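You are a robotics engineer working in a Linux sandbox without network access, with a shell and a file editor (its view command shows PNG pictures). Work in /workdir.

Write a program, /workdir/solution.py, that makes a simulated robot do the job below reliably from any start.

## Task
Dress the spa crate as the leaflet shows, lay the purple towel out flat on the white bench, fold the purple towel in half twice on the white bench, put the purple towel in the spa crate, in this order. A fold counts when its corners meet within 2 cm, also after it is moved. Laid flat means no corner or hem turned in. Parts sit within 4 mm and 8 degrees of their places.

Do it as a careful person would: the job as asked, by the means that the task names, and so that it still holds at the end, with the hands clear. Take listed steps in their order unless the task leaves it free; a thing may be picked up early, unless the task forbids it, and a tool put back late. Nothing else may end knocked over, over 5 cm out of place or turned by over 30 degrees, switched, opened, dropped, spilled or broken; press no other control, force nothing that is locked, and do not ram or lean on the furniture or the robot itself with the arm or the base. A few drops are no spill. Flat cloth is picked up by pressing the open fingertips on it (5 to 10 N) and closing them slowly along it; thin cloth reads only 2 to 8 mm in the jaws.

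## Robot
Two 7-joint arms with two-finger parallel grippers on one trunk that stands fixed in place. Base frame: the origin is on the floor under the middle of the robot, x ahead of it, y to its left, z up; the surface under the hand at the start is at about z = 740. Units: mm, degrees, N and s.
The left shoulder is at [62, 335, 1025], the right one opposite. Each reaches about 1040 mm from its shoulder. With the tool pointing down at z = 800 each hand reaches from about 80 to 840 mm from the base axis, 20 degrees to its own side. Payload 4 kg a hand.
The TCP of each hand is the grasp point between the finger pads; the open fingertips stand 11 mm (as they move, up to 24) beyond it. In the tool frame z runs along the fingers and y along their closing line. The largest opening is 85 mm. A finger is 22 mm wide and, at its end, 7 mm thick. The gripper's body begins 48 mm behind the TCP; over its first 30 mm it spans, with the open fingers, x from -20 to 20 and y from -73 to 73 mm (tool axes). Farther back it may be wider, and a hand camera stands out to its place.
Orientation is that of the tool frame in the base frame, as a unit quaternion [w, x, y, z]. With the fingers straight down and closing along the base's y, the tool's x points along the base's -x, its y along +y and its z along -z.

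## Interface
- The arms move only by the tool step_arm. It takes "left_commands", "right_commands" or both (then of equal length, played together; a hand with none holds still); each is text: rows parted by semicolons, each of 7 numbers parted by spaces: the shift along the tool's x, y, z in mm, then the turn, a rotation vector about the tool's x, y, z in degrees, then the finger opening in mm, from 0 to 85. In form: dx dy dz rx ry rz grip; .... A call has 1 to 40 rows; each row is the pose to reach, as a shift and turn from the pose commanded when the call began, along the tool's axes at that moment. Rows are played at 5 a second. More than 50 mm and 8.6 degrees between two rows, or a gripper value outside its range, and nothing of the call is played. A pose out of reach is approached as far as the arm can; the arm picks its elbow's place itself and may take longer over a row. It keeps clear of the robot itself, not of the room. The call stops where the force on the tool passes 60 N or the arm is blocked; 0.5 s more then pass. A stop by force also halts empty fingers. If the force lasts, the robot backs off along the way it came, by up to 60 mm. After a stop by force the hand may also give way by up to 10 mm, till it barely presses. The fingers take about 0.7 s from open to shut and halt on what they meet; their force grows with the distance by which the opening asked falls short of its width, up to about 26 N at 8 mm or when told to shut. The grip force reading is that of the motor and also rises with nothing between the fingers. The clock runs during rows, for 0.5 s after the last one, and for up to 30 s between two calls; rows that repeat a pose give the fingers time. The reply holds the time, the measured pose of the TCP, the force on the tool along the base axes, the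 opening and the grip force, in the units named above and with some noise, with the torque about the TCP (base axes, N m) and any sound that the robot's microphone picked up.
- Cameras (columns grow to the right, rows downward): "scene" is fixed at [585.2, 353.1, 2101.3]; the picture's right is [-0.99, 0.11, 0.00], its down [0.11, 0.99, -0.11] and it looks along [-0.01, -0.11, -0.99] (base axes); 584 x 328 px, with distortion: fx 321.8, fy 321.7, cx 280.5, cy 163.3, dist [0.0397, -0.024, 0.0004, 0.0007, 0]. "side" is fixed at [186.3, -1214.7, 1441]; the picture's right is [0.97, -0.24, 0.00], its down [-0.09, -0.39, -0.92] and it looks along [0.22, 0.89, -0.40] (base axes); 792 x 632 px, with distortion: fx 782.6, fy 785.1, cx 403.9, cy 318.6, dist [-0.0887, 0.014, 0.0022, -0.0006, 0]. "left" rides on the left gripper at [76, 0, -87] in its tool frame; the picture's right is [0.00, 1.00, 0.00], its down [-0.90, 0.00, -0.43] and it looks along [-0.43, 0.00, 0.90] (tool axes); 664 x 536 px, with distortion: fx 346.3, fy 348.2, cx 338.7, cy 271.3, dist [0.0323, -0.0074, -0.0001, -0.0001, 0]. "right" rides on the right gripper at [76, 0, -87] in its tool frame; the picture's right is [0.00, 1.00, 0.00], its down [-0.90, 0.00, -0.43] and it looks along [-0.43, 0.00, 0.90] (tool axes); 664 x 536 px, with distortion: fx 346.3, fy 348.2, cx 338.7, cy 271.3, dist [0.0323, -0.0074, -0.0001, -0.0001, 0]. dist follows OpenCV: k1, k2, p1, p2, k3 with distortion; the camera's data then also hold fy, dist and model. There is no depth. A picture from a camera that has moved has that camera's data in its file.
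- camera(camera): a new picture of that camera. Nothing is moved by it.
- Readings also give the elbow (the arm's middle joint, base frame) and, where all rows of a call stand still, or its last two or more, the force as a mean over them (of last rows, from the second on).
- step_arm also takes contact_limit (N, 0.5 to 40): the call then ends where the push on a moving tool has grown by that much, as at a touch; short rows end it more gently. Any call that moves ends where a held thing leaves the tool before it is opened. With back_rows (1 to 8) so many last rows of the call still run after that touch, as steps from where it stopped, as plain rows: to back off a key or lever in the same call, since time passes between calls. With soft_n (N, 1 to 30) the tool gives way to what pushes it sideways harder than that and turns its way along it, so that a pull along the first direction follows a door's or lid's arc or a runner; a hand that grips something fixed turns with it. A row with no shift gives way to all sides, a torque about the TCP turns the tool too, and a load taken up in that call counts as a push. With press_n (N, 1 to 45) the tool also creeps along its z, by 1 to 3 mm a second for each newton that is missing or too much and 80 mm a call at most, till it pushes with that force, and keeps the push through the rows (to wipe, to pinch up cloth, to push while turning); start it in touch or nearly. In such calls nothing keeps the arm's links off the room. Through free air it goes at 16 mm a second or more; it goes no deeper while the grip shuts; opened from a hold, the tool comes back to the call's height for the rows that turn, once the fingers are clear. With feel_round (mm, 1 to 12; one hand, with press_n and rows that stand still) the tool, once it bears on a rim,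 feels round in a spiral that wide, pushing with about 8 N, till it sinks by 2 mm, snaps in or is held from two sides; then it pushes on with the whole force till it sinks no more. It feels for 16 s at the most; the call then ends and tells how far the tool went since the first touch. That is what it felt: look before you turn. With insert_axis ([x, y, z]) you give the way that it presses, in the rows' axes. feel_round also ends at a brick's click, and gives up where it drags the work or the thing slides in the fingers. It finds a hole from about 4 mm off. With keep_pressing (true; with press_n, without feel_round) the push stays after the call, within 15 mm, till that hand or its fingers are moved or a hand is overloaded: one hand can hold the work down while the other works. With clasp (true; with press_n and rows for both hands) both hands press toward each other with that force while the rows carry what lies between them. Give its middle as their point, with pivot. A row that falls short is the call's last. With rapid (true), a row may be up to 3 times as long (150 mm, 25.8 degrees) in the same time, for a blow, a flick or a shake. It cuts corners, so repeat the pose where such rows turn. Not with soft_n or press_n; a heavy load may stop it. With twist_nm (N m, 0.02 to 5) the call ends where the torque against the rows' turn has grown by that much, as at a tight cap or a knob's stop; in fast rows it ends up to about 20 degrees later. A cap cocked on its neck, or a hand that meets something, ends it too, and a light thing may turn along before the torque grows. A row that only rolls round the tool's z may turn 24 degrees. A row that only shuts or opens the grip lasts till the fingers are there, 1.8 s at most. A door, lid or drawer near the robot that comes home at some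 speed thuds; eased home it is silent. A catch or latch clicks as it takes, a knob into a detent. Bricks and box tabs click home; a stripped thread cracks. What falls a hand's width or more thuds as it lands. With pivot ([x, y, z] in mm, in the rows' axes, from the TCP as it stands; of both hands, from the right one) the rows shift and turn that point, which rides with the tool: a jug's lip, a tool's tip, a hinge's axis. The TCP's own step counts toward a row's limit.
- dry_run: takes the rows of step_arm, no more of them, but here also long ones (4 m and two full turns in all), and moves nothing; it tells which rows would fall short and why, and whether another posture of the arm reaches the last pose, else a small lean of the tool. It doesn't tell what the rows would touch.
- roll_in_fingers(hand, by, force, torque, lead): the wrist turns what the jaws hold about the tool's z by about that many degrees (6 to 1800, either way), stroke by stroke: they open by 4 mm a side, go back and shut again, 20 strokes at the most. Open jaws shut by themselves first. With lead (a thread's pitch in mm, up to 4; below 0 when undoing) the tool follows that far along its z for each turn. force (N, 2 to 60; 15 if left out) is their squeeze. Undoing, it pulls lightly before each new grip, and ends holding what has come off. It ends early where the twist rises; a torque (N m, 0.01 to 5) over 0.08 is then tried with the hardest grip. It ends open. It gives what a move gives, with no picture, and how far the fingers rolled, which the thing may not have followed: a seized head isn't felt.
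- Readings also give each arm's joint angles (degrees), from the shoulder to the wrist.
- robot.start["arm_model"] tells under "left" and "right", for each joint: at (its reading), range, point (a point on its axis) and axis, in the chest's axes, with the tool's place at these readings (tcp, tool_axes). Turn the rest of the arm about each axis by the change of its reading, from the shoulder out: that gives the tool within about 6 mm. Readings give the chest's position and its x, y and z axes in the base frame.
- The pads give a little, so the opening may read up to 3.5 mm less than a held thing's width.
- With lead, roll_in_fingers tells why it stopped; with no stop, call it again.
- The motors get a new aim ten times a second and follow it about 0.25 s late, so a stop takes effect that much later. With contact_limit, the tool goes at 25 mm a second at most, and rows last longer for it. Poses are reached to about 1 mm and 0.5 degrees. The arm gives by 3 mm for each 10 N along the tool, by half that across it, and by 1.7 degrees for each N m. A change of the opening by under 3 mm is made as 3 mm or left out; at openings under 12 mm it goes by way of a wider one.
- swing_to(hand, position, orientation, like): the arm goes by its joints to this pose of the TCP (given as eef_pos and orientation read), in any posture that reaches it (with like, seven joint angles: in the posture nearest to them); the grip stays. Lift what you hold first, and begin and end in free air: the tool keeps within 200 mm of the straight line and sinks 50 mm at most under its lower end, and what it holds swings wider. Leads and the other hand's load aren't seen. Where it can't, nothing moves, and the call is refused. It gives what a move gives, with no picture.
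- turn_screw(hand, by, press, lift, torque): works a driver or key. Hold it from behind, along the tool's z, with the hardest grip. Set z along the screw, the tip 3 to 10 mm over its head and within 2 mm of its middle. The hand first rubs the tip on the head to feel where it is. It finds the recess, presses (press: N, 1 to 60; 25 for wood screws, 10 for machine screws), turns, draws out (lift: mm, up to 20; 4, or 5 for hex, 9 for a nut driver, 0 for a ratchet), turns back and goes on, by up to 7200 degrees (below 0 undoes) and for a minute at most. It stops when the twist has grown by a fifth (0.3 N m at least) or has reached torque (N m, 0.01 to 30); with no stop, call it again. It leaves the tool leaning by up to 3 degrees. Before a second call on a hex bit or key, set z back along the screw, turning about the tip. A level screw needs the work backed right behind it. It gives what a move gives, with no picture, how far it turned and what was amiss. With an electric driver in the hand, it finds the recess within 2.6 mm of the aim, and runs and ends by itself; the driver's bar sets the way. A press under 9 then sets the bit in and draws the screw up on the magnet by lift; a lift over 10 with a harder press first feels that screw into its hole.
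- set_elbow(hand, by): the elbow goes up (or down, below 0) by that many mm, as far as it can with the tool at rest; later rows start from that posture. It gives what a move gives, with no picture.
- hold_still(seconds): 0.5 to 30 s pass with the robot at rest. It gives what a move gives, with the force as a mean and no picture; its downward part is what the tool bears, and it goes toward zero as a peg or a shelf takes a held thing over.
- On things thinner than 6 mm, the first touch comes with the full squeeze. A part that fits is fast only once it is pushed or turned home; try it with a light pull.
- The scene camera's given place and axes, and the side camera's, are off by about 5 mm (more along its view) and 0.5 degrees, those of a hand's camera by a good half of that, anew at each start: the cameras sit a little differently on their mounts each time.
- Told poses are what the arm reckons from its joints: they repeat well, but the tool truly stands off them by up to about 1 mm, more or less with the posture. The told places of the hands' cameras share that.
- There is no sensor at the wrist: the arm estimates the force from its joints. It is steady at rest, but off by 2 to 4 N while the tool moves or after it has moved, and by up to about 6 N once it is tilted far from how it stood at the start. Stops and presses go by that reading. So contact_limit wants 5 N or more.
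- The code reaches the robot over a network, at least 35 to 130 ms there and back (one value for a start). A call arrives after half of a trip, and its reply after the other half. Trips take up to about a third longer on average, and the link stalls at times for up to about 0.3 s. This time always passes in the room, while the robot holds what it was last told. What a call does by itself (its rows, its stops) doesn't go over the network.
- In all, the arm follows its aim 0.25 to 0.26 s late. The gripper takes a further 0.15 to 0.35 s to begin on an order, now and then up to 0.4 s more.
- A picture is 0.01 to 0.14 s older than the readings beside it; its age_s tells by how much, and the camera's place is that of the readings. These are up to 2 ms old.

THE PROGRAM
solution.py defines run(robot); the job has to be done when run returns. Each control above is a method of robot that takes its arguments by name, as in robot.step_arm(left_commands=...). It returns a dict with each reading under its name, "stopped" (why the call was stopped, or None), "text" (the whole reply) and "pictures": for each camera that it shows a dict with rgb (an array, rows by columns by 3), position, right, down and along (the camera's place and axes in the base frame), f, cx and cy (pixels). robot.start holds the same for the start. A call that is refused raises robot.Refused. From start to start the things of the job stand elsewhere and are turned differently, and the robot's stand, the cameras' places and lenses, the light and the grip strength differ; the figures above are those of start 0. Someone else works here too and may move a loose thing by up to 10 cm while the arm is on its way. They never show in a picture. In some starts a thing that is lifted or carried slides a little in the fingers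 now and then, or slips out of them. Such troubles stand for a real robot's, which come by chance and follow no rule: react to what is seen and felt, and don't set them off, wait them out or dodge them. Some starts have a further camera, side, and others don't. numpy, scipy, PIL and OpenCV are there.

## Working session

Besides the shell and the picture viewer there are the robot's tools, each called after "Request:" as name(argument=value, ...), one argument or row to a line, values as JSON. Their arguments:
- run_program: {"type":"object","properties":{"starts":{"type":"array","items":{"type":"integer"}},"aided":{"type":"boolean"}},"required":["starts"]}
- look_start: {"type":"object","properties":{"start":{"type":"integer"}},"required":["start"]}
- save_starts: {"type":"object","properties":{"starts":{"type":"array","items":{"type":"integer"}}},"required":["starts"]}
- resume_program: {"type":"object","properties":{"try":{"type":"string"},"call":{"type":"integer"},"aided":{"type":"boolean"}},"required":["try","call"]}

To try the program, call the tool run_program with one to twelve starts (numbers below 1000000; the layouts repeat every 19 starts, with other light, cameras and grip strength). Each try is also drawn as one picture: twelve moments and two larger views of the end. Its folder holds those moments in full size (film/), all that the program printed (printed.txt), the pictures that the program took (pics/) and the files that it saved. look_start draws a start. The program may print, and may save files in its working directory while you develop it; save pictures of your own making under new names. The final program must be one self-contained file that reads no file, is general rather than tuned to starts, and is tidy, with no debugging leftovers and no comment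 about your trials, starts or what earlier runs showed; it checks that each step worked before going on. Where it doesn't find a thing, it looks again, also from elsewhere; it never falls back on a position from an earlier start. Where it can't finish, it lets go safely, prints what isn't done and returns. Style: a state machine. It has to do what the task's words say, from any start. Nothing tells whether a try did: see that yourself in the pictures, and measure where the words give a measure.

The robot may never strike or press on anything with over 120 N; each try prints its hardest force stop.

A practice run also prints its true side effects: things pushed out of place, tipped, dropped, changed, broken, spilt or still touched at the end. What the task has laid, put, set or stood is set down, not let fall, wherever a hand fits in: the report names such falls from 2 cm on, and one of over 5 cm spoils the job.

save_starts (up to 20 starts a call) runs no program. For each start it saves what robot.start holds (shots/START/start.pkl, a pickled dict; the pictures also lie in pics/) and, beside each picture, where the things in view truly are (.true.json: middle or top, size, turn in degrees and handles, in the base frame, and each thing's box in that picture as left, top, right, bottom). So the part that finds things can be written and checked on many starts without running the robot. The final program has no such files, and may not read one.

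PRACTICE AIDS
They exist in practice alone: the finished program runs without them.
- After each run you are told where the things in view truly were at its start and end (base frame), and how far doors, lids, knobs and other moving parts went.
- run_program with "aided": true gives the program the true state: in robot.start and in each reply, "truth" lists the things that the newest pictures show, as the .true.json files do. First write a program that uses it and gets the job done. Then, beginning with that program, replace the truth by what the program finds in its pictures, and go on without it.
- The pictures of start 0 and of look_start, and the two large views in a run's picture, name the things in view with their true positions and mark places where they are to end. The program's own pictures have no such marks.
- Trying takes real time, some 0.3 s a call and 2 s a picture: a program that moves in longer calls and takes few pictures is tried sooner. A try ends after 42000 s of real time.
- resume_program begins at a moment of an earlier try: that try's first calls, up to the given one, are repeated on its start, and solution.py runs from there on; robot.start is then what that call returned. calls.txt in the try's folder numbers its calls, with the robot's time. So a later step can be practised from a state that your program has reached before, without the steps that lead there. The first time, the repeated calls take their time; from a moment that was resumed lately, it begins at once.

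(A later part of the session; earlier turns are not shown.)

```bash
cd /workdir; cat src/f_rig.py src/a_base.py
```

```text
# ---------------------------------------------------------------- moving

PARKS = {"left": Pose((430, 540, 1100), tool_axes(10, 12)), "right": Pose((440, -370, 1100), tool_axes(15, 12))}


class Rig:
    """The robot's controls in terms of poses in the base frame."""

    def __init__(self, robot):
        self.robot = robot
        self.reading = dict(robot.start)
        chest = np.array(robot.start["chest position"], float)
        self.arms = {hand: Arm(robot.start["arm_model"][hand], chest) for hand in HANDS}
        self.grip = {hand: min(85.0, self.opening(hand)) for hand in HANDS}
        self.mount = {hand: Pose() for hand in HANDS}
        self.fell_short = False

    def pose(self, hand):
        w, x, y, z = self.reading[hand + "_orientation"]
        return Pose(self.reading[hand + "_eef_pos"], Rotation.from_quat([x, y, z, w]).as_matrix())

    def opening(self, hand):
        return self.reading[hand + "_opening"]

    def force(self, hand):
        return np.array(self.reading[hand + "_force"], float)

    def joints(self, hand):
        return np.array(self.reading[hand + "_joint angles"], float)

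    def swivel(self, hand):
        angles = np.arange(-120.0, 121.0, 3.0)
        elbows = [self.arms[hand].solve(self.pose(hand), angle)[2] for angle in angles]
        return angles[np.argmin(norm(np.array(elbows) - self.reading[hand + "_elbow"]))]

    def look(self, camera):
        picture = self.robot.camera(camera=camera)["pictures"][camera]
        if camera not in HANDS:
            return View(picture)
        return View(picture, self.mount[camera], self.pose(camera), self.opening(camera))

    def note(self, reply):
        self.reading.update(reply)
        return reply["stopped"]

    def play(self, rows, **options):
        """Plays {hand: [(pose, opening), ...]}; gives the reason of a stop, or None."""
        count = max(len(track) for track in rows.values())
        origin = {hand: self.pose(hand) for hand in rows}
        for first in range(0, count, 40):
            commands = {}
            for hand, track in rows.items():
                track = (track + track[-1:] * count)[first:min(count, first + 40)]
                back = origin[hand].inv()
                steps = [(back @ pose, grip) for pose, grip in track]
                commands[hand + "_commands"] = "; ".join(
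                    " ".join("%.2f" % v for v in (*step.p, *rotvec(step.R), grip)) for step, grip in steps)
                origin[hand], self.grip[hand] = track[-1]
            stopped = self.note(self.robot.step_arm(**commands, **options))
            self.fell_short = "out of reach" in self.reading["text"]
            if stopped or self.fell_short:
                return stopped or "out of reach"
        return None

    def track(self, hand, poses, grip=None, step=45.0, swing=8.0, start=None):
        """Rows that lead through the poses, each of at most `step` mm and `swing` degrees."""
        grip = self.grip[hand] if grip is None else grip
        rows, last = [], start or self.pose(hand)
        for pose in poses:
            count = int(np.ceil(max(norm(pose.p - last.p) / step, norm(rotvec(last.R.T @ pose.R)) / swing, 1e-6)))
            rows += [(between(last, pose, k / count), grip) for k in range(1, count + 1)]
            last = pose
        return rows

    def move(self, hand, *poses, grip=None, step=45.0, swing=8.0, rest=0, **options):
        rows = self.track(hand, poses, grip, step, swing)
        return self.play({hand: rows + rows[-1:] * rest}, **options)

    def together(self, paths, step=25.0, **options):
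        """Leads the hands through {hand: [pose, ...]}, so that they reach their poses at the same times."""
        rows, last = {hand: [] for hand in paths}, {hand: self.pose(hand) for hand in paths}
        for leg in zip(*paths.values()):
            count = max(len(self.track(hand, [pose], step=step, start=last[hand])) for hand, pose in zip(paths, leg))
            for hand, pose in zip(paths, leg):
                rows[hand] += [(between(last[hand], pose, k / count), self.grip[hand]) for k in range(1, count + 1)]
                last[hand] = pose
        return self.play(rows, **options)

    def shift(self, hand, by, **options):
        return self.move(hand, self.pose(hand).moved(by), **options)

    def set_grip(self, hand, grip, rows=1, **options):
        """Takes the fingers to an opening, evenly over so many rows."""
        here = self.pose(hand)
        widths = np.linspace(min(85.0, self.opening(hand)), grip, rows + 1)[1:]
        return self.play({hand: [(here, max(0.0, width)) for width in widths]}, **options)

    def sweep(self, hand, start, goal, solids):
        """Poses from start to goal, by the roll and the detour that keep the joints free and the hand clear."""
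        arm, axis = self.arms[hand], np.cross(start.R[:, 2], goal.R[:, 2])
        lean = unit(axis) * angle_between(start.R[:, 2], goal.R[:, 2])
        roll = rotvec((from_rotvec(lean) @ start.R).T @ goal.R)[2]
        middle = (start.p + goal.p) / 2
        outward = unit(at(middle - arm.shoulder, 0))
        inward = (at(arm.shoulder + 520 * outward, middle[2]) - middle) * 0.7
        upright = np.cross(unit(start.R[:, 2] + goal.R[:, 2]), unit(0.4 * outward - UP)) * 57
        options = []
        for whole, bulge, swing in product((roll, roll - 360 * np.sign(roll)), (0 * UP, inward), (0 * UP, upright)):
            count = int(np.ceil(max((norm(goal.p - start.p) + 2 * norm(bulge)) / 45,
                                    (np.hypot(norm(lean), whole) + 2 * norm(swing)) / 8, 1e-6)))
            share = np.linspace(0, 1, count + 1)[:, None]
            arc = np.sin(np.pi * share)
            path = Pose(start.p + share * (goal.p - start.p) + arc * bulge,
                        from_rotvec(arc * swing) @ from_rotvec(share * lean) @ start.R @ from_rotvec(share * whole * UP))
            last = np.unwrap(arm.solve(path)[0][:, 6], period=360)
            last += 360 * np.round((self.joints(hand)[6] - last[0]) / 360)
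            ease = np.minimum(arm.ease(path), 160 - np.abs(last))[count // 6:]
            room = clearance(path, self.grip[hand], solids)
            options.append((min(ease.min(), 14) + 3 * min(room.min(), 15) - 0.15 * count, path))
        path = max(options, key=lambda option: option[0])[1]
        return [path[k] for k in range(1, len(path.p))]

    def route(self, hand, goal, height, solids, grip=None, step=45.0):
        """Rows up to a height, across and down to the goal."""
        here = self.pose(hand)
        start, end = here.at_height(max(here.p[2], height)), goal.at_height(max(goal.p[2], height))
        poses = [start] * int(start.p[2] > here.p[2] + 1) + self.sweep(hand, start, end, solids)
        return self.track(hand, poses + [goal] * int(end.p[2] > goal.p[2] + 1), grip, step + 0.1, 8.1)

    def swing(self, hand, goal):
        """Goes by the joints into the usual posture, elbow up; tells whether it did."""
        x, y, z, w = Rotation.from_matrix(goal.R).as_quat().tolist()
        try:
            return not self.note(self.robot.swing_to(hand=hand, position=goal.p.tolist(), orientation=[w, x, y, z],
                                                     like=self.arms[hand].solve(goal)[0].tolist()))
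        except self.robot.Refused:
            return False

    def travel(self, goals, height, solids, grip=None, step=45.0):
        """Takes each hand to its goal over everything lower than the height; tells whether they got there."""
        for hand in goals:
            if abs(self.swivel(hand)) > 30 and self.pose(hand).p[2] > CLEAR_Z:
                self.note(self.robot.set_elbow(hand=hand, by=200))
        stopped = self.play({hand: self.route(hand, goal, height, solids, grip, step) for hand, goal in goals.items()})
        if self.fell_short:
            for hand, goal in goals.items():
                if not self.is_at(hand, goal):
                    self.move(hand, self.pose(hand).at_height(max(self.pose(hand).p[2], 1020)))
                    self.swing(hand, PARKS[hand])
                    stopped = self.play({hand: self.route(hand, goal, height, solids, grip, step)})
        return (not stopped or self.fell_short) and all(self.is_at(hand, goal) for hand, goal in goals.items())

    def is_at(self, hand, goal):
        miss = goal.inv() @ self.pose(hand)
        return norm(miss.p) < 6 and norm(rotvec(miss.R)) < 3
from collections import Counter
from dataclasses import dataclass, replace
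from functools import cached_property
from itertools import combinations, product

import cv2
import numpy as np
from scipy import ndimage
from scipy.spatial.transform import Rotation

HANDS = ("left", "right")
UP = np.array([0.0, 0.0, 1.0])
BENCH_Z = 740.0


# ---------------------------------------------------------------- geometry

def unit(v):
    v = np.asarray(v, float)
    return v / np.maximum(np.linalg.norm(v, axis=-1, keepdims=True), 1e-9)


def norm(v):
    return np.linalg.norm(v, axis=-1)


def turn(axis, degrees):
    return from_rotvec(unit(axis) * np.asarray(degrees, float)[..., None])


def rotvec(matrix):
    return np.degrees(Rotation.from_matrix(matrix).as_rotvec())


def from_rotvec(degrees):
    return Rotation.from_rotvec(np.radians(degrees)).as_matrix()


def angle_between(a, b):
    return np.degrees(np.arccos(np.clip((unit(a) * unit(b)).sum(-1), -1, 1)))


def heading(degrees):
    a = np.radians(degrees)
    return np.stack([np.cos(a), np.sin(a), np.zeros_like(a)], -1)


def bearing(v):
    v = np.asarray(v, float)
    return np.degrees(np.arctan2(v[..., 1], v[..., 0]))


def wrap(degrees, period=360.0):
    return (degrees + period / 2) % period - period / 2


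def at(xy, z):
    return np.array([xy[0], xy[1], z], float)


class Pose:
    """A place p and axes R; both may carry leading batch dimensions."""

    def __init__(self, p=(0, 0, 0), R=np.eye(3)):
        p, R = np.asarray(p, float), np.asarray(R, float)
        batch = np.broadcast_shapes(p.shape[:-1], R.shape[:-2])
        self.p, self.R = np.broadcast_to(p, batch + (3,)), np.broadcast_to(R, batch + (3, 3))

    def __matmul__(self, other):
        return Pose(self.p + (self.R @ other.p[..., None])[..., 0], self.R @ other.R)

    def __getitem__(self, index):
        return Pose(self.p[index], self.R[index])

    def inv(self):
        back = np.swapaxes(self.R, -1, -2)
        return Pose(-(back @ self.p[..., None])[..., 0], back)

    def apply(self, points):
        points = np.asarray(points, float)
        if self.p.ndim == 1:
            return points @ self.R.T + self.p
        return points @ np.swapaxes(self.R, -1, -2) + self.p[..., None, :]

    def moved(self, shift):
        return Pose(self.p + shift, self.R)

    def backed(self, mm):
        return Pose(self.p - mm * self.R[..., 2], self.R)

    def at_height(self, z):
        return Pose(at(self.p, z), self.R)

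    def nudged(self, change, axes=np.eye(3)):
        """Shifted and turned about its own place by six numbers (mm, degrees) along the given axes."""
        return Pose(self.p + change[..., :3] @ axes.T, from_rotvec(change[..., 3:6] @ axes.T) @ self.R)

    @property
    def yaw(self):
        return bearing(self.R[..., 0])

    @staticmethod
    def stack(poses):
        return Pose([x.p for x in poses], [x.R for x in poses])


def tool_axes(side, lean=0.0):
    """Fingers down, the camera on the side `side` (degrees), the fingertips swung that way by `lean`."""
    side, lean = np.broadcast_arrays(np.asarray(side, float), np.radians(lean))
    out, c, s = heading(side), np.cos(lean)[..., None], np.sin(lean)[..., None]
    x, z = c * out + s * UP, s * out - c * UP
    return np.stack([x, np.cross(z, x), z], -1)


def box_corners(low, high):
    return np.array(list(product(*zip(low, high))), float)


def between(a, b, share):
    return Pose(a.p + (b.p - a.p) * share, a.R @ from_rotvec(rotvec(a.R.T @ b.R) * share))


# ---------------------------------------------------------------- the arms

class Arm:
    """Shoulder, elbow and wrist of one arm, for telling which poses it reaches with ease."""

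    def __init__(self, model, chest):
        point, axis = np.array(model["point"]), np.array(model["axis"])
        self.shoulder = at(point[0], point[1][2]) + chest
        self.upper = norm(point[3] - point[1])
        self.lower = norm(point[5] - point[3])
        self.hand = norm(np.array(model["tcp"]) - point[5])
        self.low, self.high = np.array(model["range"]).T
        links = [UP, point[3] - point[1], point[5] - point[3], np.array(model["tcp"]) - point[5]]
        self.sign = np.ones(7)
        self.sign[::2] = [np.sign(a @ link) for a, link in zip(axis[::2], links)]

    def solve(self, pose, swivel=0.0):
        """Joint readings, the spare reach in mm, the elbow and the wrist."""
        wrist = pose.p - self.hand * pose.R[..., 2]
        span = wrist - self.shoulder
        length = norm(span)
        spare = self.upper + self.lower - length
        length = np.clip(length, 150.0, self.upper + self.lower - 0.5)[..., None]
        along = unit(span)
        side = unit(np.cross(UP, along))
        rise = np.cross(along, side)
        s = np.radians(swivel)
        foot = (self.upper ** 2 - self.lower ** 2 + length ** 2) / (2 * length)
        bulge = np.cos(s) * rise + np.sin(s) * side
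        upper = foot * along + np.sqrt(self.upper ** 2 - foot ** 2) * bulge
        hinge = np.cross(bulge, along)
        u, f, z = unit(upper), unit(length * along - upper), pose.R[..., 2]

        def angle(a, b, about):
            return np.degrees(np.arctan2((np.cross(a, b) * about).sum(-1), (a * b).sum(-1)))

        lift = unit(np.cross(UP, u) + 1e-3 * side)
        lift = lift * np.sign((lift * side).sum(-1, keepdims=True) + 1e-9)
        bend = unit(np.cross(f, z) + 1e-6 * hinge)
        q = np.stack([bearing(np.cross(lift, UP)), angle(UP, u, lift), angle(lift, hinge, u), angle(u, f, hinge),
                      angle(hinge, bend, f), angle(f, z, bend), angle(bend, -pose.R[..., 1], z)], -1)
        return q * self.sign, spare, self.shoulder + upper, wrist

    def ease(self, pose):
        """How far (in degrees) the pose keeps the joints from their ends and the upper arm from leaning back."""
        q, spare, _, _ = self.solve(pose)
        room = np.minimum(q - self.low, self.high - q) - [0, 0, 0, 3, 15, 3, 15]
        return np.min([room.min(-1), np.abs(q[..., 5]) - 12, (spare - 12) / 2, q[..., 1] + 12], axis=0)


def tip_reach(opening):
    """How far the fingertips stand beyond the TCP."""
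    return 24.2 - 57.15 + np.sqrt(57.15 ** 2 - (opening / 2 - 5.5) ** 2)
```

```bash
cd /workdir; cat src/g_dress.py
```

```text
# ---------------------------------------------------------------- the job: looking round

class GiveUp(Exception):
    """A step has failed too often."""


class Lookout:
    """Keeps the scene up to date with the hands' cameras."""

    def __init__(self, robot):
        self.rig, self.scene, self.tries = Rig(robot), Scene(), Counter()

    def count(self, what, limit):
        self.tries[what] += 1
        if self.tries[what] > limit:
            raise GiveUp("%s failed %d times" % (what, limit))

    def park(self, *hands):
        goals = {hand: PARKS[hand] for hand in hands if not self.rig.is_at(hand, PARKS[hand])}
        if goals:
            self.rig.travel(goals, 1000, self.scene.solids())

    def go(self, hand, goal, height=CLEAR_Z + 35, **options):
        """Takes one hand to a pose, with the other out of its way."""
        self.park(*set(HANDS) - {hand})
        return self.rig.travel({hand: goal}, height, self.scene.solids(), **options)

    def view(self, hand, target, distance, slant, unlike=(), rolled=False, grip=85):
        goal = plan_view(self.rig.arms[hand], self.scene, target, distance, slant, self.rig.pose(hand),
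                         [] if rolled else [view.pose.p for view in unlike], [view.tool for view in unlike] * rolled)
        self.go(hand, goal, grip=grip)
        return self.rig.look(hand)

    def barred(self, view):
        """The pixels where no part is to be sought: off the bench, on the leaflet's drawings, on the crate's label."""
        barred = view.hidden | ~view.cover(box_corners((198, -400, BENCH_Z), (978, 780, BENCH_Z + 70)))
        barred |= view.cover(self.scene.leaflet.apply(on_leaflet([(-215, 15), (215, 15), (215, 300), (-215, 300)])))
        return barred

    def covers(self, view, held=()):
        """The pixels where the crate may be hidden."""
        solids = [solid for part in PARTS if self.scene.place_of(part) for solid in part_solids(part, self.scene.place_of(part))]
        return np.any([view.hidden] + [view.cover(solid.corners(), 2) for solid in [*solids, *held]], axis=0)

    def find_crate(self, views):
        crate, score = locate(views, CRATE_MARKS, np.arange(0.0, 360, 4))
        if score > 1.4:
            self.scene.crate = crate
        return score > 1.4

    def follow_crate(self, view, held=()):
        """Fits the crate to a view, where it stood or else wherever it now shows; tells whether it fits."""
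        known = self.scene.crate
        for anew in (False, True):
            if not anew or self.find_crate([view, self.rig.look("scene")]):
                crate, _, agreed, shown = fit_crate([view], self.scene.crate, covers=[self.covers(view, held)])
                if agreed > max(45, 0.7 * shown):
                    self.scene.crate = crate
                    return True
        self.scene.crate = known
        return False

    def watch_crate(self, hand, held=lambda: (), grip=85):
        """Looks at the whole crate until its edges fit; gives that view."""
        views = []
        for _ in range(5):
            views.append(self.view(hand, self.scene.crate.p, 370, 10, views[-2:], rolled=True, grip=grip))
            if self.follow_crate(views[-1], held()):
                return views[-1]
        raise GiveUp("the crate's edges don't show")

    def calibrate(self, hand):
        """Finds how the hand's camera sits on its mount, from three views of the crate with the wrist rolled."""
        views = []
        for _ in range(8):
            views = views[-2:] + [self.view(hand, self.scene.crate.p, 400, 16, views[-2:], rolled=True)]
            self.find_crate(views[-1:])
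            crate, mount, agreed, shown = fit_crate(views, self.scene.crate, calibrate=True)
            if len(views) == 3 and agreed > max(200, 0.75 * shown):
                self.scene.crate, self.rig.mount[hand] = crate, mount
                for view in views:
                    view.pose = view.told @ mount
                return views
        raise GiveUp("the crate's edges don't show")

    def find_parts(self, views):
        """Notes the loose parts that the views show, and gives those that two of them agree on."""
        barred, sure = [self.barred(view) for view in views], []
        for part in (part for part in PARTS if part not in self.scene.seated):
            patches = [patch for patch in map(Patch.find, views, [part] * len(views), barred) if patch]
            patches.sort(key=lambda patch: -patch.area * (1.2 - patch.cut.mean()))
            patches = [patch for patch in patches if norm(patch.place - patches[0].place) < 90][:3]
            if len(patches) > 1 or patches and part not in self.scene.loose:
                pose, fits = pose_part(part, patches)
                if len(patches) > 1 and fits:
                    sure.append(part)
                if part in sure or part not in self.scene.loose:
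                    self.scene.loose[part] = pose
        return sure

    def find_fixtures(self, views):
        """Notes the leaflet, the board and the towel's heap, to keep clear of them."""
        scene, grid = self.scene, Grid((200, -400), (980, 780), 5.0)
        scene.leaflet = locate(views, LEAFLET_MARKS, np.arange(-135.0, -44, 3))[0]
        scene.board = locate(views, BOARD_MARKS, np.arange(-180.0, 0, 3))[0]
        heap = np.sum([grid.draw(view, view.mask("purple"), BENCH_Z + 20) for view in views], 0) > 0.6
        if heap.any():
            middle, size, angle = cv2.minAreaRect(grid.xy[largest(heap)].astype(np.float32))
            scene.towel = Solid(Pose(at(middle, BENCH_Z + 30), turn(UP, angle)), (size[0] / 2, size[1] / 2, 35))


# ---------------------------------------------------------------- the job: dressing the crate

class Dresser(Lookout):
    """The states that dress the crate. Each state gives the next."""

    def survey(self):
        rig = self.rig
        rig.play({hand: rig.track(hand, [rig.pose(hand).at_height(max(rig.pose(hand).p[2], 1100))], 85) for hand in HANDS})
        self.park(*HANDS)
        for hand in HANDS:
            rig.swing(hand, PARKS[hand])
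        views = [rig.look(camera) for camera in ("scene", *HANDS)]
        self.find_fixtures(views)
        while not self.find_crate(views):
            self.count("finding the crate", 3)
            views.append(self.view("right", at((550, 100), BENCH_Z), 550, 20, views[3:]))
        views += self.calibrate("left")
        near = self.calibrate("right")
        for _ in range(2):
            near.append(self.view("right", at((560, -150), BENCH_Z), 520, 36, near[3:]))
        self.find_fixtures(views[:1] + views[-3:] + near)
        self.find_parts(near)
        return self.choose_part

    def choose_part(self):
        self.part = next((part for part in PARTS if part not in self.scene.seated), None)
        return self.inspect if self.part else self.check_crate

    def search(self):
        """Looks the bench over, piece by piece, for a part that is not where it was."""
        self.count("finding the " + self.part.name, 6)
        last = self.scene.loose.pop(self.part, self.rig.pose("right")).p
        places = lattice((400, 720), (-200, 120, 440), BENCH_Z)
        for place in [at(np.clip(last[:2], (350, -280), (800, 600)), BENCH_Z), *places[np.argsort(norm(places - last))]]:
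            hand, views = "left" if place[1] > 250 else "right", []
            for _ in range(2):
                views.append(self.view(hand, place, 480, 34, views))
            self.find_parts(views)
            if self.part in self.scene.loose:
                return self.inspect
        raise GiveUp("the %s is nowhere to be seen" % self.part.name)

    def inspect(self):
        """Looks at the part from two sides, or more."""
        if self.part not in self.scene.loose:
            return self.search
        views = []
        for _ in range(4):
            place = self.scene.loose[self.part].p
            views.append(self.view("left" if place[1] > 250 else "right", place, 310, 38, views[-3:]))
            if len(views) > 1 and self.part in self.find_parts(views[-3:]):
                return self.plan
        return self.search

    def plan(self):
        """Chooses a grasp that leads to the seat, or else to a better place; failing both, moves a neighbour away."""
        scene, part = self.scene, self.part
        self.count("placing the " + part.name, 10)
        given = (self.rig.arms, scene, part, scene.loose[part])
        wanted = part is next(other for other in PARTS if other not in scene.seated)
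        if part is BOW:
            wanted &= min(solid.distance(scene.loose[part].p) for solid in scene.things(part)) > 40
        self.transfer = plan_seating(*given) if wanted else None
        if not self.transfer or self.transfer.merit < 150:
            staging = plan_staging(*given)
            if not self.transfer or staging and staging.merit > self.transfer.merit + 15 * self.tries["placing the " + part.name]:
                self.transfer = staging
        if self.transfer:
            return self.take
        others = [other for other in scene.loose if other is not part and norm(scene.loose[other].p - scene.loose[part].p) < 130]
        self.part = min(others, key=lambda other: norm(scene.loose[other].p - scene.loose[part].p)
                        + 50 * self.tries["placing the " + other.name], default=part)
        return self.inspect

    def take(self):
        rig, part, transfer, hand = self.rig, self.part, self.transfer, self.transfer.hand
        pose = self.scene.loose[part]
        if not self.go(hand, (pose @ transfer.grasp).at_height(CLEAR_Z + 35), grip=85):
            return self.inspect
        seen = follow_part(part, rig.look(hand), pose, (3, 3, 0.7, 1, 1, 2))
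        if not seen or norm(seen.p - pose.p) > 6:
            return self.inspect
        self.taken_from = tool = pose @ transfer.grasp
        top = max(solid.corners()[:, 2].max() for solid in part_solids(part, pose))
        rig.move(hand, tool.at_height(min(top + 32, CLEAR_Z + 35)), grip=transfer.take_opening, step=30, rest=1)
        if rig.move(hand, tool, step=5, contact_limit=8) and rig.pose(hand).p[2] > tool.p[2] + 5:
            rig.move(hand, rig.pose(hand).at_height(CLEAR_Z + 35), step=25)
            return self.inspect
        self.in_hand = rig.pose(hand).inv() @ pose
        self.in_hand = self.in_hand.moved(-self.in_hand.p * [0, 1, 0])
        rig.set_grip(hand, transfer.width - 12, rows=3)
        self.carry_z = CLEAR_Z + norm(self.in_hand.apply(box_corners(-part.half, part.half))).max()
        self.dropped = False
        if self.holds():
            rig.move(hand, rig.pose(hand).moved(20 * UP), rig.pose(hand).at_height(self.carry_z), step=20)
        if not self.holds():
            return self.recover
        del self.scene.loose[part]
        return self.bring_to_seat if transfer.to_seat else self.set_down

    def holds(self):
        width = self.transfer.width
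        least = width - (11 if self.part is BOW else 6)
        self.dropped |= "left the tool" in self.rig.reading["text"] or not least < self.rig.opening(self.transfer.hand) < width + 5
        return not self.dropped

    def let_go(self, opening):
        rig, hand = self.rig, self.transfer.hand
        rig.set_grip(hand, opening, rows=3)
        rig.move(hand, rig.pose(hand), rig.pose(hand).moved(25 * UP), step=10)
        rig.move(hand, rig.pose(hand).at_height(max(rig.pose(hand).p[2], CLEAR_Z + 40)), step=30)

    def recover(self):
        """The part is not in the fingers: it is sought under the hand first."""
        tool = self.rig.pose(self.transfer.hand)
        self.let_go(min(85, self.rig.opening(self.transfer.hand) + 16))
        self.scene.loose[self.part] = Pose(at(tool.p, BENCH_Z + 25))
        return self.search

    def lower(self, tool):
        """Sets the part down at a tool pose and lets go."""
        rig, hand = self.rig, self.transfer.hand
        self.go(hand, tool.at_height(self.carry_z), self.carry_z, step=35)
        if self.holds():
            rig.move(hand, tool.moved(30 * UP), step=25, rest=1)
        if self.holds():
            rig.move(hand, tool, step=4, contact_limit=6)
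        if not self.holds():
            return self.recover
        self.scene.loose[self.part] = rig.pose(hand) @ self.in_hand
        self.let_go(self.transfer.leave_opening)
        return self.choose_part

    def set_down(self):
        return self.lower(self.transfer.goal @ self.in_hand.inv())

    def put_back(self):
        hand = self.transfer.hand
        self.rig.move(hand, self.rig.pose(hand).at_height(self.carry_z), step=20)
        return self.lower(self.taken_from)

    def seat_tool(self):
        return self.scene.crate @ self.transfer.goal @ self.in_hand.inv()

    def held_solids(self):
        return part_solids(self.part, self.rig.pose(self.transfer.hand) @ self.in_hand)

    def see_bow_in_hand(self, view):
        """The soft bow creeps along the fingers as they squeeze it: notes where it now sits."""
        squeeze = min(1.0, (view.opening + 0.5) / 79)
        seen = follow_part(BOW, view, view.tool @ self.in_hand, (0.05, 0.5, 2, 0.05, 0.05, 0.5), view.tool.R, squeeze)
        if seen:
            self.in_hand = Pose((view.tool.inv() @ seen).p * [1, 0, 1], self.in_hand.R)

    def crate_has_moved(self, view):
        crate, _, agreed, shown = fit_crate([view], self.scene.crate, covers=[self.covers(view, self.held_solids())])
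        return shown > 70 and (agreed < 0.4 * shown or agreed > 0.75 * shown and norm(crate.p - self.scene.crate.p) > 7)

    def bring_to_seat(self):
        """Looks at the crate with the part in hand, and goes over the seat."""
        rig, hand = self.rig, self.transfer.hand
        for _ in range(2):
            self.watch_crate(hand, self.held_solids, None)
            there = self.holds() and self.go(hand, self.seat_tool().at_height(self.carry_z), self.carry_z, step=35)
            if not self.holds():
                return self.recover
            if there and not self.crate_has_moved(rig.look(hand)):
                break
        return self.seat if there else self.put_back

    def seat(self):
        """Lowers the part into its pocket, or the bow's clip onto the wall, trying to either side if it is held up."""
        rig, hand, bow = self.rig, self.transfer.hand, self.part is BOW
        mouth = 13 if bow else INSERT_TOP - POCKET_FLOOR
        if bow:
            offsets = np.outer((0, 1, -1, 2, -2, 3, -3), 1.5 * self.scene.crate.R[:, 1])
        else:
            ways = heading(bearing(rig.pose(hand).R[:, 1]) + np.array([0, 90, 270, 0, 180, 90, 270]))
            offsets = np.array([0, 2.3, 2.3, 2.5, 2.5, 4.6, 4.6])[:, None] * ways
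        rig.move(hand, self.seat_tool().at_height(self.carry_z), step=10)
        if rig.move(hand, self.seat_tool().moved((mouth + 10) * UP), step=5, contact_limit=10):
            return self.put_back if self.holds() else self.recover
        if bow:
            self.see_bow_in_hand(rig.look(hand))
        for offset in offsets:
            tool = self.seat_tool().moved(offset)
            rig.move(hand, tool.moved((mouth + 6) * UP), step=5, rest=1)
            rig.move(hand, tool.moved(-4 * UP), step=2.5, contact_limit=14 if bow else 7)
            if not self.holds():
                return self.recover
            if rig.pose(hand).p[2] < tool.p[2] + 4:
                self.scene.seated[self.part] = self.transfer.goal
                self.let_go(self.transfer.leave_opening)
                return self.check_part
            rig.move(hand, rig.pose(hand).at_height(tool.p[2] + mouth + 6), step=5)
        return self.put_back

    def sits(self, part, views):
        """Whether the views show the part in its place."""
        pose = self.scene.place_of(part)
        patches = [patch for patch in (Patch.near(view, part, pose) for view in views) if patch]
        if part is BOW and patches:
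            seen, cost = fit_patches(part, patches, pose, (3, 2, 3, 4, 4, 3))
            return cost < 45 and norm(seen.p - pose.p) < 4 and norm(rotvec(pose.R.T @ seen.R)) < 8
        return bool(patches) and all(patch.lies_on(part, pose) for patch in patches)

    def check_part(self):
        """Sees that the part sits in its place; if not, it counts as loose again."""
        hand, part = self.transfer.hand, self.part
        views = [self.watch_crate(hand)]
        for _ in range(3):
            views.append(self.view(hand, self.scene.place_of(part).p, 280, 35, views[1:]))
            if self.sits(part, views[-2:]):
                return self.choose_part
        self.scene.loose[part] = self.scene.crate @ self.scene.seated.pop(part)
        return self.choose_part

    def check_crate(self):
        self.park(*HANDS)
        return None
```

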